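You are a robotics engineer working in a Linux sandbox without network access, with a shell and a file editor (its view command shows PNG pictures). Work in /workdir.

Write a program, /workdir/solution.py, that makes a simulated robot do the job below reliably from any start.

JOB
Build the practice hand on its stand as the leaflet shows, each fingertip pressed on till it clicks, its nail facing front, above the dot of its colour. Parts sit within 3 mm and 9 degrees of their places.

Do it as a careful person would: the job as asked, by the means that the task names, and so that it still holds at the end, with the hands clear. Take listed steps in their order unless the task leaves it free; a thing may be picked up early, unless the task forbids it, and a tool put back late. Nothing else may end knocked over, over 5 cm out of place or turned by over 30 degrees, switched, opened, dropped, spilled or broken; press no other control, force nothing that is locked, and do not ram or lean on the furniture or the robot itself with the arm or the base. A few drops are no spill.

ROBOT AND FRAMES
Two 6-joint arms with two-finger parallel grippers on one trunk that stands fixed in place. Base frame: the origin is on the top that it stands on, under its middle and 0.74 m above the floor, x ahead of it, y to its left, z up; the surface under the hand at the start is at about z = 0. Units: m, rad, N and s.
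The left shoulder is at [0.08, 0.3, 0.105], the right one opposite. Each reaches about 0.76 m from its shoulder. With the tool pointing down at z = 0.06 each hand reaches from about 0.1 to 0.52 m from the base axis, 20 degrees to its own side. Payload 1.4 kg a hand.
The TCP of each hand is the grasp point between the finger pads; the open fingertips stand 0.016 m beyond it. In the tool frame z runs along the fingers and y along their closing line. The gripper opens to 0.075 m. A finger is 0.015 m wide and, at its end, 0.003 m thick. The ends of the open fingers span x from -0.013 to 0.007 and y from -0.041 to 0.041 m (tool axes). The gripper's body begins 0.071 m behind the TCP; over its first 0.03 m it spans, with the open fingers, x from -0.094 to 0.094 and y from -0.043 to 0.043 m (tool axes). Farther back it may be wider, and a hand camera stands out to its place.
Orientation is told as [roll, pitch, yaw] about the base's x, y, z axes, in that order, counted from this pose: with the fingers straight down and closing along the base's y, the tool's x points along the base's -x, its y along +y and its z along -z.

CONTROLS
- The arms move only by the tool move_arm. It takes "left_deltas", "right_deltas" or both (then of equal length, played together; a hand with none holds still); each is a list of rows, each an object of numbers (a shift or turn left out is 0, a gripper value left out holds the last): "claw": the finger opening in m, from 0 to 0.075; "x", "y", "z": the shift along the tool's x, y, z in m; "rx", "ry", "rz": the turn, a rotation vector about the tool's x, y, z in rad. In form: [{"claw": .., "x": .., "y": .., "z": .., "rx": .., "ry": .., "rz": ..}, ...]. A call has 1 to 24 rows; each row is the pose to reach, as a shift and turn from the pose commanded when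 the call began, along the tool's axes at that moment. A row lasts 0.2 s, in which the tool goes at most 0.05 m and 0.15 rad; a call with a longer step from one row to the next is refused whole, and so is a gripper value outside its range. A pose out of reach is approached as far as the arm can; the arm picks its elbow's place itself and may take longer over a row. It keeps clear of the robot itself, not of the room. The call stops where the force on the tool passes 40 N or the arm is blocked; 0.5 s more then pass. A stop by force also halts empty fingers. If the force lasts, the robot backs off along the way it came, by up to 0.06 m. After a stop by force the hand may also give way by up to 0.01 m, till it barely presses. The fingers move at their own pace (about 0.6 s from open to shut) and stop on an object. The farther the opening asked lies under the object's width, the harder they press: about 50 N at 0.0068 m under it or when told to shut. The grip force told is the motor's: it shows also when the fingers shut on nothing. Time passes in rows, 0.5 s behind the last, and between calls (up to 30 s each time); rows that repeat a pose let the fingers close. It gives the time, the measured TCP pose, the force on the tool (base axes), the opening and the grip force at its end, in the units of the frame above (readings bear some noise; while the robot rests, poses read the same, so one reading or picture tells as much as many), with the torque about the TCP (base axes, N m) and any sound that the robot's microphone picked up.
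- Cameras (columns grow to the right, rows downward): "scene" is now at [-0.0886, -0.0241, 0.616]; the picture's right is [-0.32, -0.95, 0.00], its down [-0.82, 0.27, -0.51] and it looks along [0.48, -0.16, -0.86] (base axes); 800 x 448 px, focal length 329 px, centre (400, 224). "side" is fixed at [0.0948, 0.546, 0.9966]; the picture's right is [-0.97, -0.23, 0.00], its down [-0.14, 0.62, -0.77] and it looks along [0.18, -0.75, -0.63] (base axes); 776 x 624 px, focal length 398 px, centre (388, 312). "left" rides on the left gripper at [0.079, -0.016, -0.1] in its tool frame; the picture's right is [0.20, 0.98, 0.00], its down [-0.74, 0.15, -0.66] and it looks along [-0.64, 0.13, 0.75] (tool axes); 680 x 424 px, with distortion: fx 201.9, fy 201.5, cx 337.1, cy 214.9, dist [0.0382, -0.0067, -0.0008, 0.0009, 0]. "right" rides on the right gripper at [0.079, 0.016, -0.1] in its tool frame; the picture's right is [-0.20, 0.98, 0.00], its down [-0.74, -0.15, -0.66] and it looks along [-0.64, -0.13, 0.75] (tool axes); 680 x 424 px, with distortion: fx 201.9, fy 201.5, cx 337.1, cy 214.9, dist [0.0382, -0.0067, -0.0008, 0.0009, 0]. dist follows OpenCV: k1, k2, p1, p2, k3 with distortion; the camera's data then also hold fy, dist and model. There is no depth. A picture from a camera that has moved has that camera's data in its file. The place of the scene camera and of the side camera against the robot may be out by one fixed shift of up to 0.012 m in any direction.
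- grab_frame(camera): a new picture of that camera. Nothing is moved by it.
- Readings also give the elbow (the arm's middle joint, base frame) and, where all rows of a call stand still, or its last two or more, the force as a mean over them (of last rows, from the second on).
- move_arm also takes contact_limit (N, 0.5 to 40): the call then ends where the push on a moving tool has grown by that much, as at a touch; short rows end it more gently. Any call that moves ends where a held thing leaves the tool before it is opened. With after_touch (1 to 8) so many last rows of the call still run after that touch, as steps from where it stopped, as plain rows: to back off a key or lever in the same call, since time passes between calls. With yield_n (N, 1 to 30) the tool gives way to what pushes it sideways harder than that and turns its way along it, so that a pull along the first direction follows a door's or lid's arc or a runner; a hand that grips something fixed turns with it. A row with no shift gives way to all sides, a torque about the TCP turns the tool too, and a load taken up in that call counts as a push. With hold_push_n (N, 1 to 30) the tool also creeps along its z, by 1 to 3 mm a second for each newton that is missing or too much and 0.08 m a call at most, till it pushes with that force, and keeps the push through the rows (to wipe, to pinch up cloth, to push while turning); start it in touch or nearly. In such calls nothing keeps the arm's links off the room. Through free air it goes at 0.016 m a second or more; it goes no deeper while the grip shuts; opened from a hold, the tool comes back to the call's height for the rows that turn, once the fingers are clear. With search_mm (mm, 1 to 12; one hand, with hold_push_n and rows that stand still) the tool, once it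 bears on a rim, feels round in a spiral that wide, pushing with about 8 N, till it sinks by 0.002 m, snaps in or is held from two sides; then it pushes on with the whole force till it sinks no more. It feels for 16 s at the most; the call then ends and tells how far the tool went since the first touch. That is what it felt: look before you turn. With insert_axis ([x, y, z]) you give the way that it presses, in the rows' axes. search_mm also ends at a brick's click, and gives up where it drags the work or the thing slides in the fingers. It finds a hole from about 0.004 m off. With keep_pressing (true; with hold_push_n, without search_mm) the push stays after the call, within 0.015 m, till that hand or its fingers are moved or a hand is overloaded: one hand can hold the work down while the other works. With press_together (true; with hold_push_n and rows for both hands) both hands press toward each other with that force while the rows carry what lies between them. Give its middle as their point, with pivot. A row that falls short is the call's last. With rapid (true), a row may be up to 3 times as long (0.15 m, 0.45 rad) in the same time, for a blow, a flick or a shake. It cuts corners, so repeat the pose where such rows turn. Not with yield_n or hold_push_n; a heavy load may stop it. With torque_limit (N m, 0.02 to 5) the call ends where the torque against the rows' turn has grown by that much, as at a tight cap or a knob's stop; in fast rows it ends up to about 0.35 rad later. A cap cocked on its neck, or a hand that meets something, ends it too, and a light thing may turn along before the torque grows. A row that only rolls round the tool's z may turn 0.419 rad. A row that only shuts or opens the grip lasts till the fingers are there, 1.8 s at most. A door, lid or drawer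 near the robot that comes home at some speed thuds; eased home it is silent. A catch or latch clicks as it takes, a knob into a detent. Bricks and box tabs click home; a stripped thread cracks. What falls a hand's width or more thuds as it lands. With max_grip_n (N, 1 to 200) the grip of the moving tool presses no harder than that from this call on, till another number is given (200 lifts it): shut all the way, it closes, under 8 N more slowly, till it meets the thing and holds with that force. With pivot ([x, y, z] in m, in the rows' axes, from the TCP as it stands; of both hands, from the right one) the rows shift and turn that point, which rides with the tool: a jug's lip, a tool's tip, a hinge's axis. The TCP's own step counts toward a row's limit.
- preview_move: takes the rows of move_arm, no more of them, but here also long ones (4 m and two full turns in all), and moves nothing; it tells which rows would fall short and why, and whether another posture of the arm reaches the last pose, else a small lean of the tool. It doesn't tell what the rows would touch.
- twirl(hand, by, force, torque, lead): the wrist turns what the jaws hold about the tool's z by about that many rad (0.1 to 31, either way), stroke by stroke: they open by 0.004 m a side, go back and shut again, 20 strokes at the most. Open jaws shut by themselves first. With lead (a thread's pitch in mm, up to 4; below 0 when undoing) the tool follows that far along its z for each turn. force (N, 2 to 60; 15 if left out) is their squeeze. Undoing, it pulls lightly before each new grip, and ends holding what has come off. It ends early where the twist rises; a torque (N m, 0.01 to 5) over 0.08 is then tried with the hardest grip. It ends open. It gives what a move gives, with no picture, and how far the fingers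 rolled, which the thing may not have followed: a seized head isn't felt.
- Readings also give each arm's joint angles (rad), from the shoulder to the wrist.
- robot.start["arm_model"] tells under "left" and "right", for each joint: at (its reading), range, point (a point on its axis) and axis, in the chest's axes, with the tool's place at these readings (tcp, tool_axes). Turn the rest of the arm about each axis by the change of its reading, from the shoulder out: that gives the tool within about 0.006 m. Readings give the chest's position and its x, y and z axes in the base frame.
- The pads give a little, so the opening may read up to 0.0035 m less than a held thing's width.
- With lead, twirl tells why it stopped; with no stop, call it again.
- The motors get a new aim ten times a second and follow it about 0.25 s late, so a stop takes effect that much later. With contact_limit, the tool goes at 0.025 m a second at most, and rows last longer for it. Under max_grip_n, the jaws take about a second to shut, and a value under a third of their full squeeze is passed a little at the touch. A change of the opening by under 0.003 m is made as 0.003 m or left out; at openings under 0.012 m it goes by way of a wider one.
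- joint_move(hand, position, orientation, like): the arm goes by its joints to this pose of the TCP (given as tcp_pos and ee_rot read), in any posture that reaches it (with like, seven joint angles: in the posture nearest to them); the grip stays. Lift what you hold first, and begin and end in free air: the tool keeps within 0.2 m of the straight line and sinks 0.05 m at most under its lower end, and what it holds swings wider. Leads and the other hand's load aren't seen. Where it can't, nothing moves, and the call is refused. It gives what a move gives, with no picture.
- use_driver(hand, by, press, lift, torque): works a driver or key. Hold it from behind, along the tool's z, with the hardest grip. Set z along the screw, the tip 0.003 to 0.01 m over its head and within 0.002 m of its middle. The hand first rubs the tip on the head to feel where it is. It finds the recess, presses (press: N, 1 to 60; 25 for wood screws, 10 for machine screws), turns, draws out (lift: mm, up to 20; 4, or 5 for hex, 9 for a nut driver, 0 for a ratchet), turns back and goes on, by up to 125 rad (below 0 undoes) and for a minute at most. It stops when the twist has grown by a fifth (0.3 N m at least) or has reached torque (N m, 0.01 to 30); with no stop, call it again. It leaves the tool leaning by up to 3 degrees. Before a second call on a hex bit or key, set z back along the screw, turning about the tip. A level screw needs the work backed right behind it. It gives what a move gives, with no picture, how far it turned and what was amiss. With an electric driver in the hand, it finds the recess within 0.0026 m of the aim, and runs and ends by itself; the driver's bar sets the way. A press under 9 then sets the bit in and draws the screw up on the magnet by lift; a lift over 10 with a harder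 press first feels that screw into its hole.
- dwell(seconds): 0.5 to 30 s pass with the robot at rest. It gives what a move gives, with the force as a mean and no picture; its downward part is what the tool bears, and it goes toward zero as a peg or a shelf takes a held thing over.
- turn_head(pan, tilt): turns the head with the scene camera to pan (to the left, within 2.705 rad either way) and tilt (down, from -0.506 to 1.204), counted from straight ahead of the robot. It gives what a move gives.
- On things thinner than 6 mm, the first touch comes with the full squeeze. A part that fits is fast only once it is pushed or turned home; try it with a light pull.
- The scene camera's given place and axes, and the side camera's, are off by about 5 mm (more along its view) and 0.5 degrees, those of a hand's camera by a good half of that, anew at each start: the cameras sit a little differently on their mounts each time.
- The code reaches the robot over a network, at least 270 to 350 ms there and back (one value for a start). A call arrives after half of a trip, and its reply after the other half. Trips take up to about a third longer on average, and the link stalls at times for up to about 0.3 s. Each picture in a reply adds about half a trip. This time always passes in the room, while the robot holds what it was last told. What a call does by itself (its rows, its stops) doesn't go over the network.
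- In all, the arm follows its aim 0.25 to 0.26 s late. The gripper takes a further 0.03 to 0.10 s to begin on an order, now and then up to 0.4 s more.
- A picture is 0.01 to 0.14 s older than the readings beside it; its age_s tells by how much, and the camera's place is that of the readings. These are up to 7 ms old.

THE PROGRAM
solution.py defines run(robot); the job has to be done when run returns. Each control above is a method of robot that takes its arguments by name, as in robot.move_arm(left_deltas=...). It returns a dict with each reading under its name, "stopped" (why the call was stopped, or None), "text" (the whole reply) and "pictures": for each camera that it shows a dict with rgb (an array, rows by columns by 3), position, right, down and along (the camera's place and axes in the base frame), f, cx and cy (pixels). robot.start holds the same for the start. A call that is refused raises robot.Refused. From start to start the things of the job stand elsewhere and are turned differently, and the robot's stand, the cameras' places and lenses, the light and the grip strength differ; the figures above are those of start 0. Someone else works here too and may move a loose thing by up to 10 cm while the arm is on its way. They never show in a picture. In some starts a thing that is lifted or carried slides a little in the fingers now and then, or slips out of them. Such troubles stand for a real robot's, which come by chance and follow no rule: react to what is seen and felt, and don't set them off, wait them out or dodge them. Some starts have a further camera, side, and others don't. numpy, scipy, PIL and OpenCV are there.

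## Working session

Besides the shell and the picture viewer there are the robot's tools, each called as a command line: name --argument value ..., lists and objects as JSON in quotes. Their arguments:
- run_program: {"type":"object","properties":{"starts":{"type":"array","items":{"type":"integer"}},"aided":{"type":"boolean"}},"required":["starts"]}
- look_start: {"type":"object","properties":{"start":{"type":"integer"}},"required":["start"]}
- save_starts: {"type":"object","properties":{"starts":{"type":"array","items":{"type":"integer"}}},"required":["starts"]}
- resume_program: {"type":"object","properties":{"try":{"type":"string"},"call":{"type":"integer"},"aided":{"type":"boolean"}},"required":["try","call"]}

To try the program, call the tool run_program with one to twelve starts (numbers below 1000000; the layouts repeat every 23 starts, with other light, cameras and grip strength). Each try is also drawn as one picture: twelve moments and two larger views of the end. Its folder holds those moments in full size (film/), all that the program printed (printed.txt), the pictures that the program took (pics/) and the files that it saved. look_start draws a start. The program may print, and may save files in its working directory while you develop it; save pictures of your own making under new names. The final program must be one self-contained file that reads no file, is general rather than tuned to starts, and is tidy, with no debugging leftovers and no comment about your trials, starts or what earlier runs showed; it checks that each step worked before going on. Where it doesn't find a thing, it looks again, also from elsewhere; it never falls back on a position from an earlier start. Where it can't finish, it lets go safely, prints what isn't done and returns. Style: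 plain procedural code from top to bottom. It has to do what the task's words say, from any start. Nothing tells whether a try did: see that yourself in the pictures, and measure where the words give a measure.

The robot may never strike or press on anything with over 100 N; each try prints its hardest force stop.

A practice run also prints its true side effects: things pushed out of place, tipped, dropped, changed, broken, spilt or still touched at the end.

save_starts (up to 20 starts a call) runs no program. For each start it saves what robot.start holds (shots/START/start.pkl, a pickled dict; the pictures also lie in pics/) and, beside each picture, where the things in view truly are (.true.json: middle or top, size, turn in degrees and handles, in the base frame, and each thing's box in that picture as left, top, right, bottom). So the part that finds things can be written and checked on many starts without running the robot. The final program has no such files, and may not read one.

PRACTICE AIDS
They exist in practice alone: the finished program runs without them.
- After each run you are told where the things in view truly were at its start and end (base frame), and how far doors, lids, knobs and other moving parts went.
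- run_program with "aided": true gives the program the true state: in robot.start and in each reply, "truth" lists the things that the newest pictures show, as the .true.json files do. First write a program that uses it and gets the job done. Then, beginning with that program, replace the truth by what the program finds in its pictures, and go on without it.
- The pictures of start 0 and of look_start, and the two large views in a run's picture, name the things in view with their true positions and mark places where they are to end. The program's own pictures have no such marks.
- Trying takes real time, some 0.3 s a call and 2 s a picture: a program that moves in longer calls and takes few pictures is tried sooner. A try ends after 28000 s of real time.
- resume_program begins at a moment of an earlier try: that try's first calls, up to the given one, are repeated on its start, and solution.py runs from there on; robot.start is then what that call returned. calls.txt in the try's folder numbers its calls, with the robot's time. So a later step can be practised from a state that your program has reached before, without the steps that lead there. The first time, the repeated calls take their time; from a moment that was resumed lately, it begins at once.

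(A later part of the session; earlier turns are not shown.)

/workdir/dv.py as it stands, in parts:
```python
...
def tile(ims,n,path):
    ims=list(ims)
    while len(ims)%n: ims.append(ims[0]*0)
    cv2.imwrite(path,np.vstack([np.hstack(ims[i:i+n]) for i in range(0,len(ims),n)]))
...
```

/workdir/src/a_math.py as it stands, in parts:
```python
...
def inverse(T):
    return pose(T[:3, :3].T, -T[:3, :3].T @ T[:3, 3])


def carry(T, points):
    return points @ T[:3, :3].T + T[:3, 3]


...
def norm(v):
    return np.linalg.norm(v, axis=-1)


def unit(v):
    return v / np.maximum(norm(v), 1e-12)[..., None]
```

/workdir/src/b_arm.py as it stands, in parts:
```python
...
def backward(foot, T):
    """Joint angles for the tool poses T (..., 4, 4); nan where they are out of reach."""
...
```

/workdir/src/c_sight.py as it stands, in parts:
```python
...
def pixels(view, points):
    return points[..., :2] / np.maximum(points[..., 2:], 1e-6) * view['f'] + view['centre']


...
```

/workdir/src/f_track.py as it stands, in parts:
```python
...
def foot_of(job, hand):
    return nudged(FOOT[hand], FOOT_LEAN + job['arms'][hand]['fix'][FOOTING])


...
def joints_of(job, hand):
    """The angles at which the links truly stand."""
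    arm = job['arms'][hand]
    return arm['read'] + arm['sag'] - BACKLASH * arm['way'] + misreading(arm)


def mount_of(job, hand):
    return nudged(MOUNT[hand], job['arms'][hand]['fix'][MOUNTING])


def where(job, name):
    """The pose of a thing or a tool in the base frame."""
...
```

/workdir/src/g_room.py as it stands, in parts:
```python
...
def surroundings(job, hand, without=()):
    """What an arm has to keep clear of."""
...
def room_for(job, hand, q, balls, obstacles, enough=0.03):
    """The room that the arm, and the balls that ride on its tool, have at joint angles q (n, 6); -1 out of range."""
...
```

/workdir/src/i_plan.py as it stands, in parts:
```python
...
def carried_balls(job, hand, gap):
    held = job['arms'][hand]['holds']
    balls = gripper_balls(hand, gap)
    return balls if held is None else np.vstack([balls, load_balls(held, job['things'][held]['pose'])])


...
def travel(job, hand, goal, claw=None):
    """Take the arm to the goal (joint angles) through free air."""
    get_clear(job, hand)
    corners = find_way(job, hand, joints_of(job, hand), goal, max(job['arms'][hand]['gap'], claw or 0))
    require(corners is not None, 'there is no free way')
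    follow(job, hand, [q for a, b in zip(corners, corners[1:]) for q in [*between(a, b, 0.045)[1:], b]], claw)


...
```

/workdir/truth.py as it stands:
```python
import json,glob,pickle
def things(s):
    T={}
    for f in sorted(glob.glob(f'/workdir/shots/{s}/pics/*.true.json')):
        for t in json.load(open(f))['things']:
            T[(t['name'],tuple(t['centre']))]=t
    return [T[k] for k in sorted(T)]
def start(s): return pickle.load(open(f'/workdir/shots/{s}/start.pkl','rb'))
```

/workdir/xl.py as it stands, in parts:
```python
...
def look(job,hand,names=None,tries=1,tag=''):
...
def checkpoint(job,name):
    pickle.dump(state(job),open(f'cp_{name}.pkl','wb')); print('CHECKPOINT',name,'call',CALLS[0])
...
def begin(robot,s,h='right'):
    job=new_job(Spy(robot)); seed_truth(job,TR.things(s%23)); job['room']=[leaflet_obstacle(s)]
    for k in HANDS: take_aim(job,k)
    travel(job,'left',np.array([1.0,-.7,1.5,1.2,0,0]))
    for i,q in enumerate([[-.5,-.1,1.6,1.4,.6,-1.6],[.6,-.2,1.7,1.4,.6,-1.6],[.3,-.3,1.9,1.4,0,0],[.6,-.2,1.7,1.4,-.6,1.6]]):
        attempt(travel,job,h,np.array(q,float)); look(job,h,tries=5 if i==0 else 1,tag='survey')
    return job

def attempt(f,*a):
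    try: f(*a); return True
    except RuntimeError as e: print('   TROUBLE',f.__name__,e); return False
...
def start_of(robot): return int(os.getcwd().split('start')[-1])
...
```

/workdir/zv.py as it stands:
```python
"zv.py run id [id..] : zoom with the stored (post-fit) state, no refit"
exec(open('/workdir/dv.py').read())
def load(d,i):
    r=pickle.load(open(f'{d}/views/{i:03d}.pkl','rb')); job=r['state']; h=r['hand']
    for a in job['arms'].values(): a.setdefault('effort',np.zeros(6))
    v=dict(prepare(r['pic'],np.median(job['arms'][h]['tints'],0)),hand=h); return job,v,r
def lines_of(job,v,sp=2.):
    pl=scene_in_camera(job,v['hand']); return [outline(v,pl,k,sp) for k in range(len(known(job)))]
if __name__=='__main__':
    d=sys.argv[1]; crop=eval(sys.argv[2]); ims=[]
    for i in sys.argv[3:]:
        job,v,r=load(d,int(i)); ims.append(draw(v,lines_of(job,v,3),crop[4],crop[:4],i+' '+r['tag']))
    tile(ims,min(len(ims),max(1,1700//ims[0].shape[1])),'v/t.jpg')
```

```bash
cd /workdir && grep -E "grip|RESULT|CHECK|land|push|!" runs/018_start19/printed.txt | cut -c1-150
```

```text
grip wrist cost 0.41 z22 t15 p180 0.038
CHECKPOINT wrist_held call 26
  look 11 land sta 93 finr 86 wri 70 thu 70 redi 40 pint 37 yelw 75 blut 27 | 0.0 0.0 -0.0 0.4 -0.4 -1.0
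  look 12 land sta 67 finr 84 wri 71 thu 59 redi 39 pint 44 yelw 76 blut 29 | 0.0 0.0 -0.0 0.5 0.1 -0.5
   land 0.0 0.0 : -0.4 0.8 -2.0 28.8 -14.4 -10.8 F -1 -1 -1 gap 37.8
   push 9.0 2N : -0.7 0.1 2.8 18.1 -6.1 -8.0 F 4 1 2 gap 37.8
   push -2.0 2N : -1.2 0.3 -0.4 10.9 -0.8 -7.3 F 3 2 9 gap 37.8
  RESULT wrist -0.0 0.1 -0.3 9.5 11.4 -12.8 call 48
CHECKPOINT wrist call 48
grip palm cost 0.54 z66 t20 p180 0.028
CHECKPOINT palm_held call 63
  look 20 land sta 93 finr 88 wri 76 pal 61 rinf 63 lite 66 redi 48 pint 39 yelw 70 blut 36 | 0.0 -0.1 -0.0 -0.6 -0.3 0.1
  look 21 land sta 85 finr 84 wri 71 pal 60 rinf 57 lite 58 redi 50 pint 48 yelw 75 blut 35 | -0.0 -0.0 -0.0 -0.2 -0.0 0.1
   land 0.0 0.0 : 0.0 0.5 -6.0 27.4 -17.0 22.9 F 0 -1 -1 gap 28.8
   push 5.0 2N : -0.0 0.4 0.9 7.8 -2.4 15.6 F 5 1 1 gap 28.8
  RESULT palm -0.1 0.3 -0.3 -7.8 4.1 7.9 call 82
CHECKPOINT palm call 82
grip thumb cost 1.39 z19 t30 p-165 0.0205
CHECKPOINT thumb_held call 96
  look 29 land sta 91 finr 97 wri 83 pal 40 thu 44 ind 67 lonf 59 rinf 58 lite 58 redi 63 pint 45 yelw 72 blut 51 | -0.2 -0.0 -0.0 0.9 2.6 -4.9
  look 30 land sta 88 finr 97 wri 81 pal 42 thu 50 ind 65 lonf 61 rinf 59 lite 58 redi 65 pint 50 yelw 69 blut 49 | -0.1 -0.0 -0.1 0.6 -0.9 -4.2
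   land 0.0 0.0 : 0.0 -0.7 -3.6 34.9 2.1 1.5 F -2 -1 -2 gap 18.7
   push 3.4 2N : -0.6 0.5 3.8 -12.7 4.7 -2.5 F -1 3 3 gap 18.7
   push -1.2 2N : -0.7 0.6 -1.0 -9.3 5.4 -3.2 F 0 2 3 gap 18.7
  RESULT thumb 0.0 -0.1 -0.0 -2.9 2.4 -2.8 call 114
CHECKPOINT thumb call 114
grip little finger cost 0.76 z23 t30 p-0 0.015
CHECKPOINT little_held call 129
  look 38 land sta 89 finr 90 pal 60 ind 70 lonf 64 rinf 58 lite 38 redi 60 pint 46 yelw 69 blut 40 | 0.4 -0.1 -0.2 -3.6 -9.2 2.4
  look 39 land sta 92 finr 89 pal 58 ind 70 lonf 67 rinf 63 lite 42 redi 61 pint 52 yelw 71 blut 50 | 0.2 -0.1 -0.1 -3.1 -2.2 2.6
   land 0.0 0.0 : 0.1 0.8 -2.8 -26.4 2.0 -21.4 F -1 0 -2 gap 13.9
   push 4.2 2N : 1.3 0.7 8.3 15.5 -19.6 -6.0 F 2 5 7 gap 13.9
   push wiggle 1.5 : 2.1 2.6 8.5 21.4 -22.8 -2.1 F 1 1 5 gap 13.9
   push 3.5 2N : 2.3 2.5 8.4 21.3 -21.8 -2.9 F 1 2 7 gap 13.9
   push wiggle 2.5 : 6.7 4.6 8.7 30.8 -34.3 -8.5 F 2 0 6 gap 13.9
  look 40 land sta 90 finr 91 pal 73 ind 71 lonf 66 rinf 55 lite 42 redi 61 pint 48 yelw 71 blut 42 | 0.1 -0.0 -0.1 -0.5 -1.5 5.0
  look 41 land sta 90 finr 92 pal 70 ind 68 lonf 72 rinf 56 lite 45 redi 57 pint 43 yelw 72 blut 39 | 0.1 -0.0 -0.1 -1.1 -1.1 3.0
   land -0.0 0.0 : -0.2 1.3 -2.7 -23.1 1.3 2.3 F 0 -1 -1 gap 13.9
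   push 4.3 2N : 1.0 0.7 8.8 14.5 -15.8 -3.5 F 2 2 8 gap 13.9
   push wiggle 1.5 : 2.5 4.6 8.8 28.4 -20.8 -0.6 F 1 0 3 gap 13.9
  look 42 land sta 85 finr 91 pal 77 ind 71 lonf 66 rinf 61 lite 40 redi 57 pint 41 yelw 73 blut 38 | 0.0 -0.0 -0.1 -1.2 -1.2 -0.1
  look 43 land sta 93 finr 94 pal 73 ind 68 lonf 63 rinf 56 lite 44 redi 51 pint 47 yelw 71 blut 42 | 0.0 -0.0 -0.1 -1.8 -2.0 -5.0
   land 0.1 -0.6 : 0.4 0.4 -3.1 -20.5 3.7 -20.1 F -0 -0 -1 gap 13.9
   push 3.9 2N : 1.0 0.1 8.4 17.9 -14.5 -14.4 F 3 1 9 gap 13.9
   push wiggle 1.5 : 2.1 1.5 8.4 21.9 -17.4 -5.6 F 2 0 5 gap 13.9
   push 3.4 2N : 1.7 1.8 8.3 21.7 -16.4 -3.4 F 2 0 8 gap 13.9
   push wiggle 2.5 : 4.5 2.6 8.7 22.7 -29.5 -6.5 F 0 -0 4 gap 13.9
  look 44 land sta 89 finr 92 pal 73 ind 71 lonf 66 rinf 60 lite 44 redi 55 pint 41 yelw 72 blut 46 | 0.1 -0.0 -0.1 -1.1 -2.8 -4.6
  look 45 land sta 93 finr 94 pal 69 ind 68 lonf 65 rinf 56 lite 43 redi 59 pint 46 yelw 70 blut 42 | 0.0 -0.0 -0.0 -0.1 -2.3 -3.4
   land 0.5 0.7 : 0.0 1.5 -3.1 -20.0 18.2 -16.0 F -1 -0 -1 gap 13.2
   push 3.9 2N : 0.7 1.5 8.2 24.2 -5.8 -14.5 F 2 1 8 gap 13.2
   push wiggle 1.5 : 2.4 2.3 8.7 24.3 -12.4 -6.4 F 3 0 7 gap 13.2
   push 3.7 2N : 2.2 2.4 8.6 27.6 -12.5 -3.5 F 3 2 8 gap 13.2
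   push wiggle 2.5 : 5.3 2.1 8.5 18.8 -29.1 -9.3 F 2 -0 4 gap 13.2
  look 46 land sta 89 finr 91 pal 75 ind 70 lonf 64 rinf 59 lite 45 redi 58 pint 46 yelw 72 blut 42 | 0.0 -0.0 -0.0 -0.4 -1.8 -0.7
  look 47 land sta 93 finr 91 pal 73 ind 67 lonf 68 rinf 57 lite 46 redi 56 pint 42 yelw 70 blut 40 | 0.0 -0.0 -0.0 -0.7 -2.3 -2.5
   land -1.0 -0.2 : -0.4 0.7 -3.2 -18.8 4.3 -6.7 F 0 -1 2 gap 13.2
   push 3.8 2N : 0.5 0.1 8.6 16.4 -13.0 -9.8 F 2 1 8 gap 13.2
   push wiggle 1.5 : 2.4 2.4 8.5 22.0 -20.1 -3.0 F 2 1 7 gap 13.2
   push 3.5 2N : 2.2 2.7 8.5 23.6 -20.2 -2.0 F 2 1 7 gap 13.2
   push wiggle 2.5 : 5.0 2.9 8.7 23.3 -28.2 -9.0 F -1 -1 3 gap 13.2
  look 48 land sta 65 finr 88 pal 75 ind 74 lonf 61 rinf 57 lite 47 redi 54 pint 44 yelw 72 blut 44 | -0.0 -0.0 -0.0 -1.0 -1.7 -0.3
  look 49 land sta 89 finr 94 pal 63 ind 73 lonf 66 rinf 62 lite 47 redi 56 pint 49 yelw 70 blut 44 | 0.0 -0.0 -0.0 -0.7 -2.1 0.6
   land 1.0 -0.6 : 1.7 -0.1 -3.5 -21.2 4.2 -13.8 F -0 1 0 gap 13.2
   push 3.5 2N : 1.1 0.5 8.0 18.5 -15.1 -11.5 F 3 1 10 gap 13.2
   push wiggle 1.5 : 2.2 1.9 7.3 19.1 -15.8 -4.4 F 0 -0 3 gap 13.2
   push 2.3 2N : 2.0 2.1 7.2 20.6 -16.0 -3.3 F 2 -1 7 gap 13.2
   push wiggle 2.5 : 2.7 -1.7 4.0 3.5 -18.7 -2.8 F -0 -1 1 gap 13.2
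   push -1.0 2N : 2.9 -1.3 1.3 2.5 -17.7 -3.0 F 2 1 4 gap 13.2
   push -2.0 2N : 2.7 -1.4 0.2 -0.1 -16.6 -3.3 F 1 0 3 gap 13.2
  RESULT little finger 0.0 -0.0 -0.1 0.8 -5.8 1.9 call 224
CHECKPOINT little call 224
grip ring finger cost 1.33 z28 t30 p-0 0.017
CHECKPOINT ring_held call 238
  look 57 land sta 89 finr 88 wri 74 pal 73 ind 67 lonf 73 rinf 51 redi 51 pint 41 yelw 70 blut 40 | -0.1 0.1 -0.1 -1.4 0.1 7.0
  look 58 land sta 89 finr 87 pal 71 ind 69 lonf 73 rinf 54 redi 54 pint 41 yelw 71 blut 40 | -0.0 0.0 -0.0 1.2 0.5 2.4
   land 0.0 0.0 : -0.1 1.3 -2.6 -18.8 9.1 8.3 F 1 -1 -1 gap 15.5
   push 4.4 2N : 0.8 1.0 9.2 22.9 -6.0 3.2 F 4 0 9 gap 15.5
   push wiggle 1.5 : 1.0 0.9 9.3 23.2 -8.0 1.1 F 1 0 8 gap 15.5
   push 4.3 2N : 0.8 1.1 9.2 22.5 -10.0 5.3 F 4 0 8 gap 15.5
   push wiggle 2.5 : 2.1 -2.7 6.1 5.7 -16.2 -3.2 F 0 -0 2 gap 15.5
   push 1.1 2N : 1.9 -2.1 2.2 3.8 -13.2 -3.9 F 2 1 4 gap 15.5
   push -2.0 2N : 2.1 -1.2 -1.5 3.8 -13.2 -3.9 F 1 0 2 gap 15.5
  RESULT ring finger -0.1 -0.1 -0.0 -1.4 -6.2 5.5 call 259
CHECKPOINT ring call 259
grip index finger cost 0.55 z27 t25 p90 0.018000000000000002
CHECKPOINT index_held call 272
  look 66 land sta 93 palh 92 wri 84 pal 70 thu 44 ind 47 rinf 30 lite 47 | 0.1 0.1 -0.0 5.6 -4.1 2.7
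  look 67 land sta 96 palh 93 wri 83 pal 67 thu 46 ind 48 rinf 34 lite 40 | 0.0 0.2 -0.1 5.3 -2.1 -1.3
   land 0.0 0.0 : 0.1 0.6 -0.9 -8.3 1.4 3.0 F -1 0 2 gap 16.8
  look 68 land sta 94 palh 91 wri 83 pal 72 thu 47 ind 49 rinf 34 lite 43 | -0.0 0.0 -0.0 2.5 1.1 -0.3
  look 69 land sta 96 palh 91 wri 82 pal 70 thu 51 ind 50 rinf 37 lite 43 | 0.0 0.1 -0.1 2.6 -0.4 -0.5
   land -0.0 0.0 : -0.1 0.3 -0.7 -14.3 5.1 5.7 F -0 0 3 gap 16.8
  look 70 land sta 95 palh 94 wri 83 pal 74 thu 50 ind 46 rinf 37 lite 43 | 0.0 0.1 -0.1 2.0 -0.0 0.5
  look 71 land sta 98 palh 93 wri 85 pal 72 thu 53 ind 46 rinf 33 lite 43 | 0.0 0.0 -0.0 0.6 0.2 -0.1
   land 0.1 -0.6 : 0.0 -0.4 -0.8 -5.6 8.1 12.3 F -3 -1 0 gap 16.8
  look 72 land sta 97 palh 93 wri 83 pal 70 thu 50 ind 49 rinf 38 lite 45 | 0.0 0.0 -0.0 1.5 -0.0 -0.8
  look 73 land sta 98 palh 93 wri 86 pal 68 thu 51 ind 46 rinf 39 lite 44 | 0.0 0.1 -0.1 1.5 -0.5 -0.2
   land 0.5 0.7 : 0.2 0.8 -1.0 -7.9 4.3 12.6 F -2 -2 0 gap 16.8
  look 74 land sta 93 palh 90 wri 84 pal 71 thu 49 ind 51 rinf 37 lite 44 | -0.0 0.0 -0.0 1.1 0.1 -0.1
  look 75 land sta 96 palh 91 wri 84 pal 70 thu 51 ind 50 rinf 31 lite 45 | -0.0 0.0 -0.0 0.6 0.2 -2.1
   land -1.0 -0.2 : -1.0 0.8 -1.0 -3.0 14.4 -3.7 F -2 -0 1 gap 16.8
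  look 76 land sta 94 palh 91 wri 82 pal 73 thu 54 ind 51 rinf 35 lite 48 | -0.0 0.0 -0.0 0.6 0.1 0.2
  look 77 land sta 97 palh 94 wri 83 pal 67 thu 54 ind 48 rinf 33 lite 43 | 0.0 0.0 -0.0 0.5 0.0 -1.4
   land 1.0 -0.6 : 1.2 -0.2 -1.3 -13.1 7.4 0.1 F -3 -1 -0 gap 16.8
  look 78 land sta 96 palh 93 wri 83 pal 65 thu 50 ind 51 rinf 35 lite 48 | -0.0 0.0 -0.0 0.4 0.2 0.7
  look 79 land sta 95 palh 92 wri 85 pal 71 thu 48 ind 50 rinf 35 lite 49 | -0.0 0.0 -0.0 0.0 0.1 -2.2
   land -0.3 1.3 : -0.5 1.6 -1.7 -9.8 8.3 4.7 F -1 0 -0 gap 16.8
   push 5.3 2N : -0.4 2.1 10.0 25.6 -6.2 6.0 F 1 0 9 gap 16.8
   push wiggle 1.5 : -0.5 2.2 10.1 26.2 -7.4 1.6 F 1 -1 6 gap 16.8
   push 5.1 2N : -0.4 2.4 10.0 27.8 -5.6 2.3 F 2 0 8 gap 16.8
   push wiggle 2.5 : 4.0 10.1 10.6 47.1 -22.0 -3.7 F 0 1 4 gap 16.8
  look 80 land sta 93 palh 89 wri 85 pal 70 thu 50 ind 50 rinf 39 lite 44 | -0.0 0.0 -0.0 -0.0 0.1 -0.3
  look 81 land sta 98 palh 93 wri 82 pal 59 thu 43 ind 53 rinf 32 lite 40 | -0.0 0.0 -0.0 0.2 -0.1 -1.7
   land -0.7 -1.3 : -0.7 -1.4 -1.3 -20.1 6.0 19.6 F -3 0 -0 gap 16.8
  look 82 land sta 96 palh 94 wri 81 pal 72 thu 48 ind 53 rinf 40 lite 40 | 0.0 0.0 -0.0 0.1 -0.2 -0.7
  look 83 land sta 96 palh 91 wri 81 pal 70 thu 55 ind 48 rinf 32 lite 39 | 0.0 0.0 -0.0 -0.1 -0.1 -1.4
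   land 1.5 0.5 : 2.3 0.6 -1.6 -16.0 7.0 -22.3 F -3 -0 0 gap 16.8
   push 5.4 2N : 1.3 1.3 10.4 20.1 -8.6 -16.4 F 2 -1 8 gap 16.8
   push wiggle 1.5 : 0.9 1.8 10.3 24.2 -12.6 -10.7 F 1 -3 6 gap 16.8
   push 5.3 2N : 0.3 2.0 10.2 24.9 -10.7 -8.1 F 3 -0 9 gap 16.8
   push wiggle 2.5 : 0.5 -1.6 4.3 5.0 -9.8 -0.1 F 0 0 1 gap 16.8
   push -0.7 2N : 1.6 2.9 0.1 17.3 -11.7 1.3 F 2 1 5 gap 16.8
  RESULT index finger 0.3 -0.1 -0.1 9.3 1.8 5.2 call 373
CHECKPOINT index call 373
grip long finger cost 1.61 z51 t30 p15 0.0165
CHECKPOINT long_held call 388
  look 91 land sta 90 finr 98 wri 75 pal 69 thu 49 ind 43 lonf 55 redi 73 pint 60 yelw 78 blut 60 | -0.1 -0.0 -0.0 -0.6 0.4 0.3
  look 92 land sta 93 finr 98 wri 73 pal 71 thu 52 ind 49 redi 73 pint 60 yelw 77 blut 62 | -0.0 -0.1 0.0 -1.3 0.1 -1.1
   land 0.0 0.0 : 0.8 0.5 -3.6 -28.8 5.6 -2.2 F -0 2 -0 gap 14.9
   push 3.4 2N : 0.5 -0.8 1.3 -3.0 -2.8 -3.0 F 3 1 5 gap 15.1
   push -2.0 2N : 1.2 -0.3 -4.1 -2.7 -4.8 -4.0 F 3 2 4 gap 14.9
  RESULT long finger 0.0 0.0 0.0 -5.4 0.2 0.6 call 406
CHECKPOINT long call 406
grip red tip cost 99.00 z13 t-120 p-75 0.0195
grip blue tip cost 1.91 z16 t25 p15 0.015
CHECKPOINT blue_held call 421
  look 100 land sta 96 finr 87 pal 66 ind 51 lonf 44 redi 69 pint 65 yelw 70 blut 59 | 0.2 0.0 -0.1 -4.5 -5.7 13.7
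  look 101 land sta 95 finr 86 pal 57 ind 62 redi 71 pint 64 yelw 71 blut 52 | 0.1 0.0 -0.1 -2.4 -3.4 7.8
   land 0.0 0.0 : 0.8 0.9 -2.8 -26.0 9.9 -0.6 F -0 1 0 gap 13.7
   push -0.8 2N : 0.7 0.8 1.9 14.3 -14.1 -0.8 F 3 1 7 gap 13.7
   push -2.0 2N : 1.0 1.2 1.9 16.3 -15.9 -0.0 F 2 1 8 gap 13.7
   push wiggle 1.5 : 2.6 1.9 1.8 15.5 -23.6 -0.7 F 1 -1 5 gap 13.7
   push -2.0 2N : 2.9 1.6 1.7 15.2 -23.0 -2.6 F 2 1 6 gap 13.7
   push wiggle 2.5 : 2.0 -1.3 -0.5 0.3 -18.3 -1.9 F -0 -1 3 gap 13.7
   push -2.5 6N : 2.7 -1.4 -0.6 0.9 -18.4 -4.5 F 1 1 7 gap 13.7
   push -2.6 10N : 4.1 0.4 -1.4 5.5 -24.3 -2.8 F 1 0 10 gap 13.7
   push -3.4 14N : 4.1 0.8 -2.0 6.4 -27.6 -2.9 F 1 -0 14 gap 13.7
   push -4.0 18N : 4.7 0.5 -4.4 0.9 -25.2 -3.0 F 1 0 18 gap 13.7
   push -6.4 22N : 4.8 -0.2 -7.7 -7.7 -23.7 -4.5 F 2 0 21 gap 13.7
   ! call 442 move_arm None ['heard: snap']
   push -9.7 26N : 4.7 -1.3 -10.3 -9.2 -23.7 -3.9 F 2 1 27 gap 13.7
  RESULT blue tip 0.0 0.0 0.0 0.0 0.0 0.0 call 446
CHECKPOINT blue call 446
grip pink tip cost 2.27 z15 t35 p30 0.0155
CHECKPOINT pink_held call 458
  look 109 land sta 96 finr 96 wri 73 pal 78 thu 56 ind 61 redi 76 pint 63 yelw 78 blut 13 | -0.2 -0.1 -0.0 -4.8 5.6 8.3
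  look 110 land sta 92 finr 97 wri 84 pal 72 thu 61 ind 60 lite 84 redi 81 pint 64 yelw 85 blut 29 | -0.1 -0.0 -0.0 -3.6 5.2 6.4
   land 0.0 0.0 : 0.4 3.0 -2.4 -10.0 12.5 11.7 F 1 -2 0 gap 14.7
   push -0.4 2N : 1.4 3.2 4.4 28.5 -7.0 8.2 F 2 1 8 gap 14.7
   push wiggle 1.5 : 2.4 2.3 4.3 27.0 -14.5 -2.8 F 0 -1 5 gap 14.7
   push -0.7 2N : 2.5 2.3 4.1 28.1 -12.9 -3.2 F -0 0 6 gap 14.7
   push wiggle 2.5 : 1.3 -2.2 1.1 3.6 -9.9 -9.5 F 0 2 5 gap 14.7
   push -0.9 6N : 2.6 -0.4 1.0 14.3 -14.5 -10.4 F 1 2 9 gap 14.7
   push -1.0 10N : 2.8 0.4 0.8 16.5 -13.9 -10.2 F -2 3 12 gap 14.7
   push -1.2 14N : 2.5 -0.1 -1.9 3.3 -11.8 -9.0 F -1 2 15 gap 14.7
   push -3.9 18N : 1.4 -0.6 -4.2 2.5 -11.3 -4.5 F -0 2 20 gap 14.7
   ! call 478 move_arm None ['heard: snap']
   push -6.2 22N : 0.8 -1.8 -7.4 -3.8 -4.7 -3.7 F -1 2 25 gap 14.5
   push -9.4 26N : 0.1 -1.6 -7.3 5.7 -5.5 -1.5 F -2 3 31 gap 14.5
  RESULT pink tip -0.1 -0.0 -0.1 18.0 1.2 21.2 call 483
CHECKPOINT pink call 483
grip yellow tip cost 2.10 z15 t35 p30 0.0155
CHECKPOINT yellow_held call 496
  look 118 land sta 98 finr 96 pal 73 redi 82 pint 56 yelw 68 blut 20 | 0.1 0.0 -0.1 -3.7 0.1 11.3
  look 119 land sta 92 finr 95 pal 80 redi 79 pint 60 yelw 68 blut 18 | 0.1 -0.0 -0.0 -4.2 -0.6 7.7
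   land 0.0 0.0 : 0.9 3.0 -2.7 -11.8 9.1 -4.3 F 0 1 -2 gap 14.7
   push -0.7 2N : 0.7 3.9 4.3 28.6 -6.6 -0.8 F 0 2 9 gap 14.7
   push wiggle 1.5 : 2.9 2.0 3.8 26.5 -13.6 -9.0 F -0 3 7 gap 14.7
   push -1.2 2N : 3.3 3.8 3.8 33.4 -14.4 -8.0 F 0 2 9 gap 14.7
   push wiggle 2.5 : 4.8 0.3 3.8 21.9 -26.2 -7.7 F -0 -0 7 gap 14.5
  look 120 land sta 98 finr 96 pal 79 lite 76 redi 78 pint 63 yelw 66 blut 17 | 0.1 0.0 -0.0 -1.7 -0.3 6.9
  look 121 land sta 95 finr 97 pal 74 redi 80 pint 61 yelw 59 blut 16 | 0.1 0.0 -0.0 -1.9 -2.1 6.7
   land -0.0 0.0 : 0.4 2.5 -3.3 -15.6 12.1 18.4 F -1 -1 0 gap 14.5
   push -1.3 2N : 0.8 3.8 3.6 27.3 -7.3 14.9 F 1 0 8 gap 14.5
   push wiggle 1.5 : 2.8 2.7 3.7 26.4 -13.1 3.9 F -1 1 6 gap 14.5
   push -1.3 2N : 2.3 3.1 3.6 27.5 -13.9 5.0 F 2 0 7 gap 14.5
   push wiggle 2.5 : 3.6 -0.7 1.4 9.8 -16.6 -7.7 F -0 0 4 gap 14.5
   push -2.0 2N : 3.7 1.0 1.2 14.1 -17.3 -6.4 F 0 1 7 gap 14.5
   push -0.8 6N : 4.2 0.4 0.4 9.7 -18.2 -7.8 F 1 1 7 gap 14.5
   push -1.6 10N : 5.0 1.4 0.2 15.9 -24.3 -8.6 F 1 1 12 gap 14.5
   push -1.8 14N : 5.2 0.8 -2.3 -1.3 -22.3 -8.2 F 1 1 14 gap 14.5
   push -4.3 18N : 5.2 0.1 -4.4 -2.3 -26.0 -8.8 F 1 1 18 gap 14.5
   ! call 530 move_arm None ['heard: snap']
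   push -6.4 22N : 5.7 -1.1 -7.2 -9.2 -24.8 -11.6 F 0 3 23 gap 14.5
   push -9.2 26N : 6.0 -1.8 -7.2 -2.1 -29.4 -10.8 F -0 3 29 gap 14.5
  RESULT yellow tip -0.1 0.0 -0.1 4.5 -1.7 24.9 call 535
CHECKPOINT yellow call 535
```

```bash
cd /workdir && python3 -c "
import truth
for t in truth.things(19): print(t)
" | cut -c1-330 | head -20; ls runs
```

```text
{'name': 'blue fingertip', 'centre': [0.255, -0.436, 0.034], 'size': [0.015, 0.015, 0.036], 'yaw': -90.0, 'tilt': 0, 'foot_top_z': [0.016, 0.053], 'box': [436, 386, 441, 393]}
{'name': 'finger holder', 'centre': [0.305, -0.475, 0.012], 'size': [0.2, 0.24, 0.023], 'yaw': -90.0, 'tilt': 0, 'foot_top_z': [0.0, 0.023], 'box': [393, 347, 463, 416]}
{'name': 'hand stand', 'centre': [0.269, -0.214, 0.012], 'size': [0.15, 0.11, 0.024], 'yaw': 143.0, 'tilt': 0, 'foot_top_z': [0.0, 0.024], 'box': [370, 405, 408, 452]}
{'name': 'palm holder', 'centre': [0.233, 0.136, 0.01], 'size': [0.2, 0.24, 0.02], 'yaw': -98.0, 'tilt': 0, 'foot_top_z': [0.0, 0.02], 'box': [252, 460, 356, 579]}
{'name': 'palm piece', 'centre': [0.282, 0.128, 0.055], 'size': [0.116, 0.034, 0.102], 'yaw': -98.0, 'tilt': 0, 'foot_top_z': [0.004, 0.106], 'box': [268, 474, 312, 507]}
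{'name': 'pink fingertip', 'centre': [0.255, -0.514, 0.034], 'size': [0.016, 0.016, 0.036], 'yaw': -90.0, 'tilt': 0, 'foot_top_z': [0.016, 0.053], 'box': [451, 374, 456, 381]}
{'name': 'practice finger', 'centre': [0.355, -0.553, 0.041], 'size': [0.018, 0.017, 0.073], 'yaw': -90.0, 'tilt': 0, 'foot_top_z': [0.004, 0.077], 'box': [437, 347, 443, 360]}
{'name': 'practice finger', 'centre': [0.355, -0.397, 0.041], 'size': [0.018, 0.017, 0.073], 'yaw': -90.0, 'tilt': 0, 'foot_top_z': [0.004, 0.077], 'box': [407, 369, 413, 383]}
{'name': 'practice hand leaflet', 'centre': [0.513, 0.013, 0.133], 'size': [0.42, 0.193, 0.265], 'yaw': -93.0, 'tilt': 0, 'foot_top_z': [0.0, 0.265], 'box': [190, 328, 356, 485]}
{'name': 'practice little finger', 'centre': [0.355, -0.475, 0.033], 'size': [0.016, 0.015, 0.057], 'yaw': -90.0, 'tilt': 0, 'foot_top_z': [0.004, 0.061], 'box': [423, 361, 427, 371]}
{'name': 'practice long finger', 'centre': [0.355, -0.514, 0.047], 'size': [0.018, 0.017, 0.085], 'yaw': -90.0, 'tilt': 0, 'foot_top_z': [0.004, 0.089], 'box': [430, 350, 436, 365]}
{'name': 'practice thumb', 'centre': [0.441, -0.42, 0.027], 'size': [0.021, 0.02, 0.053], 'yaw': 160.0, 'tilt': 0, 'foot_top_z': [0.0, 0.053], 'box': [395, 357, 401, 368]}
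{'name': 'purple t-shirt', 'centre': [0.449, -0.806, 0.046], 'corners': [[0.544, -0.908, 0.015], [0.529, -0.711, 0.005], [0.403, -0.689, 0.01], [0.361, -0.892, 0.068]], 'top_z': 0.141, 'own_corners': [[0.547, -0.849, 0.002], [0.515, -0.83, 0.002], [0.545, -0.767, 0.031], [0.544, -0.78, 0.004]], 'lies_open': 0.12, 'neck': [0.39, 
{'name': 'red fingertip', 'centre': [0.255, -0.475, 0.034], 'size': [0.019, 0.019, 0.036], 'yaw': -90.0, 'tilt': 0, 'foot_top_z': [0.016, 0.053], 'box': [443, 380, 449, 388]}
{'name': 'wrist piece', 'centre': [0.178, 0.144, 0.033], 'size': [0.06, 0.041, 0.058], 'yaw': -98.0, 'tilt': 0, 'foot_top_z': [0.004, 0.062], 'box': [298, 514, 322, 540]}
{'name': 'yellow fingertip', 'centre': [0.255, -0.397, 0.034], 'size': [0.016, 0.016, 0.036], 'yaw': -90.0, 'tilt': 0, 'foot_top_z': [0.016, 0.053], 'box': [428, 392, 433, 400]}
004_start1
005_start0
006_start0
007_start10
007_start3
007_start8
007_start9
008_start19
009_start19
010_start2
010_start21
011_start2
011_start21
012_start2
013_start19
014_start19
014_start2
015_start2
016_start19
017_start19
018_start19
018_start2
```

```bash
cd /workdir && export OMP_NUM_THREADS=1 OPENBLAS_NUM_THREADS=1 && python3 zv.py runs/018_start19 "(270,110,140,130,6)" 39 41 67 69
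```

```text
(no output)
```

View /workdir/v/t.jpg

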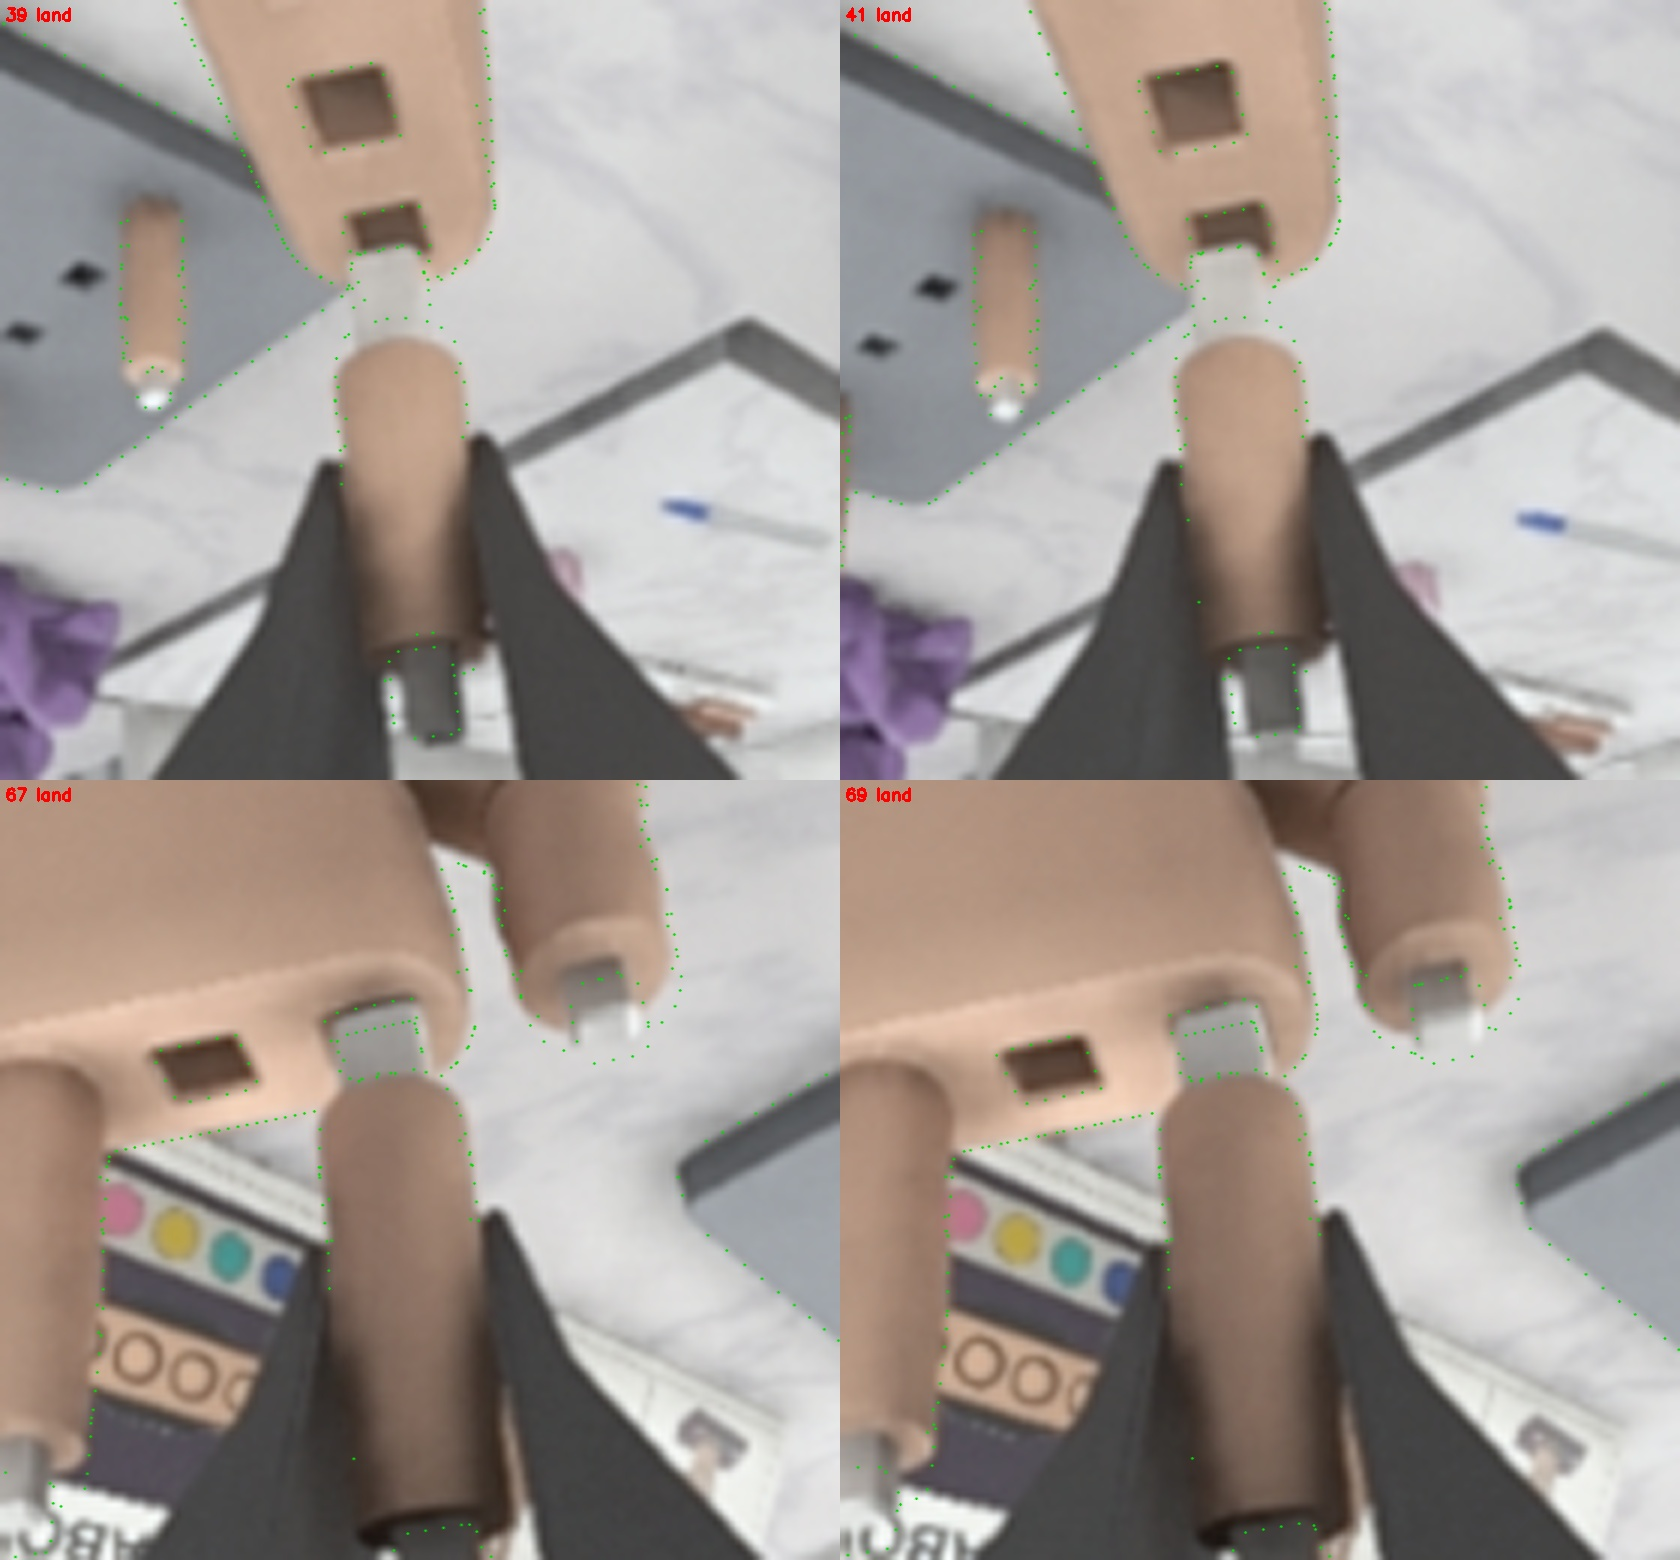

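```bash
cd /workdir && cat >> xl.py <<'EOF'

def view_angles(job,hand,target,distance,toward,spread=.15,need=.012,count=1500,gap=None):
    random=job['random']
    back=unit(unit(np.array(toward,float))+random.normal(0,spread,(count,3)))
    ray=unit(np.c_[random.uniform(-.4,.4,count),random.uniform(-.6,0,count),np.ones(count)])
    def axes(z,any):
        x=unit(np.cross(any,z)); return np.stack([x,np.cross(z,x),z],-1)
    T=np.tile(np.eye(4),(count,1,1))
    T[:,:3,:3]=axes(-back,random.normal(size=(count,3)))@axes(ray,EY).transpose(0,2,1); T[:,:3,3]=target+distance*back
    q=backward(foot_of(job,hand),T@inverse(mount_of(job,hand)))
    room=room_for(job,hand,q,carried_balls(job,hand,job['arms'][hand]['gap'] if gap is None else gap),surroundings(job,hand))
    cost=np.where(room>need,norm(back-unit(np.array(toward,float)))*2+norm((q-joints_of(job,hand))*JOINT_REACH)+.004/np.maximum(room,1e-3)+.5*norm(ray-unit(np.array([0,-.25,1]))),np.inf)
    return q[cost.argmin()] if np.isfinite(cost.min()) else None
def close_up(job,hand,name,at,distance,toward,tag,world=False):
    for d in (distance+.04,distance):
        T=where(job,name)
        q=view_angles(job,hand,carry(T,np.array(at)*MM),d,toward if world else T[:3,:3]@np.array(toward,float),need=.008)
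        if q is None: print('no view',tag,d); return
        if not attempt(travel,job,hand,q): return
        look(job,hand,tag=tag if d==distance else 'pre')
        if job.get('warm',{}).get((hand,name)) : pass
EOF
cat > solution.py <<'EOF'
exec(open('/workdir/xl.py').read())
OTHER_HAND=np.array([(0,0,5,14),(-8,0,-15,24),(-25,0,-45,42),(-44,0,-85,66),(-44,0,-150,45),(85,0,-113,40),(25,0,-128,25)])*MM
def run(robot):
    s=start_of(robot); h='right'; job=begin(robot,s)
    travel(job,h,np.array([-.3,-.3,1.6,1.4,0,0]))
    for i,q in enumerate([[-.6,-.2,1.7,1.4,-.6,1.6],[-.3,-.3,1.9,1.4,0,0],[-.6,-.2,1.7,1.4,.6,-1.6],[-1,-.2,1.7,1.4,0,0]]):
        attempt(travel,job,'left',np.array(q,float)); look(job,'left',tries=5 if i==0 else 1,tag='survey')
    for x in (-33,11,33): close_up(job,'left','palm',(x,0,86),.04,(0,0,1),'palm top')
    close_up(job,'left','palm',(61,0,54),.05,(.2,0,1),'palm thumb')
    close_up(job,'left','palm',(0,0,86),.05,(0,.7,1),'palm top obl')
    close_up(job,'left','palm',(0,0,86),.05,(0,-.7,1),'palm top obl')
    close_up(job,'left','palm',(0,0,86),.06,(-1,0,1),'palm top obl')
    close_up(job,'left','wrist',(0,0,42),.07,(0,0,1),'wrist top')
    travel(job,'left',np.array([0,-.5,1.5,1.2,0,0]))
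    for d in ((0,0,1),(0,1,.4),(1,0,.4),(1,1,.6)): close_up(job,h,'long finger',(0,0,68),.04,d,'stud')
    for d in ((0,0,1),(0,-1,.6),(1,0,.6),(0,1,.6)): close_up(job,h,'teal tip',(0,0,20),.06,d,'tip')
    close_up(job,h,'stand',(0,8,0),.09,(0,0,1),'stand')
    checkpoint(job,'a')
EOF
```

```text
(no output)
```

run_program --starts '[19]'

```text
start 19: the program crashed; ended at 198 s after 77 calls; force stops 0; side effects: none; picture: runs/019_start19/film.png
truly, at the start (base frame, m): hand stand middle [0.269, -0.214, 0.012], turned 143.0 degrees; practice little finger middle [0.355, -0.475, 0.033], turned -90.0 degrees; wrist piece middle [0.178, 0.144, 0.033], turned -98.0 degrees; palm piece middle [0.282, 0.128, 0.055], turned -98.0 degrees; practice finger middle [0.355, -0.397, 0.041], turned -90.0 degrees; practice long finger middle [0.355, -0.514, 0.047], turned -90.0 degrees; practice finger middle [0.355, -0.553, 0.041], turned -90.0 degrees; practice thumb middle [0.441, -0.42, 0.027], turned 160.0 degrees; blue fingertip middle [0.255, -0.436, 0.034], turned -90.0 degrees; yellow fingertip middle [0.255, -0.397, 0.034], turned -90.0 degrees; pink fingertip middle [0.255, -0.514, 0.034], turned -90.0 degrees; red fingertip middle [0.255, -0.475, 0.034], turned -90.0 degrees; finger holder middle [0.305, -0.475, 0.012], turned -90.0 degrees; palm holder middle [0.233, 0.136, 0.01], turned -98.0 degrees; practice hand leaflet middle [0.513, 0.013, 0.133], turned -93.0 degrees; purple t-shirt middle [0.449, -0.806, 0.046], its own corners (two of the hem, then the upper outer ends) [[0.547, -0.849, 0.002], [0.515, -0.83, 0.002], [0.545, -0.767, 0.031], [0.544, -0.78, 0.004]], the middle of its top edge [0.39, -0.785, 0.079], 12%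 lying open
truly, at the end (base frame, m): hand stand middle [0.269, -0.214, 0.012], turned 143.0 degrees; practice little finger middle [0.355, -0.475, 0.033], turned -90.0 degrees; wrist piece middle [0.178, 0.144, 0.033], turned -98.0 degrees; palm piece middle [0.282, 0.128, 0.055], turned -98.0 degrees; practice finger middle [0.355, -0.397, 0.041], turned -90.0 degrees; practice long finger middle [0.355, -0.514, 0.047], turned -90.0 degrees; practice finger middle [0.355, -0.553, 0.041], turned -90.0 degrees; practice thumb middle [0.441, -0.42, 0.027], turned 160.0 degrees; blue fingertip middle [0.255, -0.436, 0.034], turned -90.0 degrees; yellow fingertip middle [0.255, -0.397, 0.034], turned -90.0 degrees; pink fingertip middle [0.255, -0.514, 0.034], turned -90.0 degrees; red fingertip middle [0.255, -0.475, 0.034], turned -90.0 degrees; finger holder middle [0.305, -0.475, 0.012], turned -90.0 degrees; buffer block middle [0.658, -0.55, 0.023], turned -110.0 degrees; practice nail stick middle [0.718, -0.43, 0.014], turned -170.0 degrees; palm holder middle [0.233, 0.136, 0.01], turned -98.0 degrees
  look 1 survey finr 83 lonf 64 rinf 61 lite 62 redi 67 pint 63 
  look 2 survey sta 92 finr 88 thu 68 ind 59 lonf 86 lite 56 redi 52 pint 56 yelw 56 blut 57 
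  look 3 survey sta 90 finr 91 palh 99 pal 78 thu 64 ind 70 lonf 75 rinf 73 lite 58 redi 78 pint 78 yelw 76 blut 75 
  look 4 survey sta 69 palh 77 wri 76 pal 85 
  look 5 survey pal 82 
  look 6 survey sta 80 palh 64 wri 84 pal 69 
  look 7 survey sta 89 palh 52 wri 67 pal 78 
  look 8 survey sta 77 palh 78 wri 84 pal 72 
  look 9 pre palh 94 wri 67 pal 79 
  look 10 palm top palh 88 pal 58 
  look 11 pre palh 91 wri 73 pal 79 
  look 12 palm top palh 84 wri 59 pal 72 
  look 13 pre palh 90 wri 75 pal 75 
  look 14 palm top sta 77 finr 90 palh 65 pal 44 thu 52 ind 63 yelw 61 
  look 15 pre palh 85 pal 56 
no view palm thumb 0.05
  look 16 pre palh 78 wri 68 pal 63 
  look 17 palm top obl palh 75 wri 72 pal 52 
  look 18 pre palh 78 pal 62 
  look 19 palm top obl pal 48 
  look 20 pre sta 80 palh 96 wri 74 pal 68 
  look 21 palm top obl sta 78 palh 90 wri 48 pal 61 yelw 38 
  look 22 pre sta 70 palh 73 wri 78 pal 38 
  look 23 wrist top sta 85 palh 87 wri 77 
  look 24 pre finr 77 thu 53 ind 68 lonf 64 lite 66 redi 55 pint 72 blut 66 
  look 25 stud finr 52 thu 53 lonf 53 rinf 46 lite 48 
no view stud 0.08
  look 26 pre sta 59 finr 88 thu 52 ind 62 lonf 53 lite 60 yelw 86 
  look 27 stud sta 77 finr 89 thu 48 ind 59 lonf 38 redi 51 yelw 63 blut 73 
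no view stud 0.08
Traceback (most recent call last):
  File "solution.py", line 16, in run
    for d in ((0,0,1),(0,-1,.6),(1,0,.6),(0,1,.6)): close_up(job,h,'teal tip',(0,0,20),.06,d,'tip')
                                                    ~~~~~~~~^^^^^^^^^^^^^^^^^^^^^^^^^^^^^^^^^^^^^^^
  File "<string>", line 90, in close_up
  File "/workdir/src/f_track.py", line 59, in where
    return where(job, job['things'][name]['on']) @ job['things'][name]['pose']
           ~~~~~~~~~~~~~~~~~~~~~~~~~~~~~~~~~~~~~~^~~~~~~~~~~~~~~~~~~~~~~~~~~~~
ValueError: matmul: Input operand 1 does not have enough dimensions (has 0, gufunc core with signature (n?,k),(k,m?)->(n?,m?) requires 1)
```

```bash
cd /workdir && cat > cv.py <<'EOF'
"cv.py run 'name,(x,y,z),halfsize_mm' ids : crops around a point of a thing; o flag = overlay"
exec(open('/workdir/zv.py').read().split("if __name__")[0])
def crop_at(job,v,name,at,half,size=420,overlay=True,txt=''):
    T=inverse(where(job,v['hand'])@mount_of(job,v['hand']))@where(job,name); p=carry(T,np.array(at)*MM); uv=pixels(v,p); r=half*MM/p[2]*v['f'][0]
    z=size/(2*r); M=np.array([[z,0,size/2-.5-z*uv[0]],[0,z,size/2-.5-z*uv[1]]])
    im=cv2.warpAffine((np.clip(v['rgb'][:,:,::-1]*.85,0,1)**.8*255).astype(np.uint8),M,(size,size),flags=cv2.INTER_CUBIC)
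    if overlay:
        for l in lines_of(job,v,max(.7,9/z)):
            for q in l['uv']@M[:,:2].T+M[:,2]: cv2.circle(im,(int(q[0]*16),int(q[1]*16)),14,(0,220,0),-1,cv2.LINE_AA,4)
    cv2.putText(im,'%s %.0fmm'%(txt,p[2]*1e3),(5,18),0,.5,(0,0,255),1); return im
if __name__=='__main__':
    d=sys.argv[1]; ims=[]; ov=True; size=420
    for a in sys.argv[2:]:
        if a in('o','n'): ov=a=='o'
        elif a[0]=='s': size=int(a[1:])
        elif a[0]=='r': d=a
        elif not a.isdigit(): spec=eval(a)
        else:
            job,v,r=load(d,int(a)); ims.append(crop_at(job,v,*spec,size=size,overlay=ov,txt=a+' '+r['tag']))
    tile(ims,min(len(ims),1700//size),'v/t.jpg')
EOF
export OMP_NUM_THREADS=1 OPENBLAS_NUM_THREADS=1; python3 cv.py runs/019_start19 s560 "'palm',(-28,0,86),22" 10 "'palm',(11,0,86),22" 12 "'palm',(30,0,86),22" 14 "'palm',(0,0,86),40" 17 19 21 "'wrist',(0,0,42),32" 23 "'long finger',(0,0,68),14" 25 27
```

```text
(no output)
```

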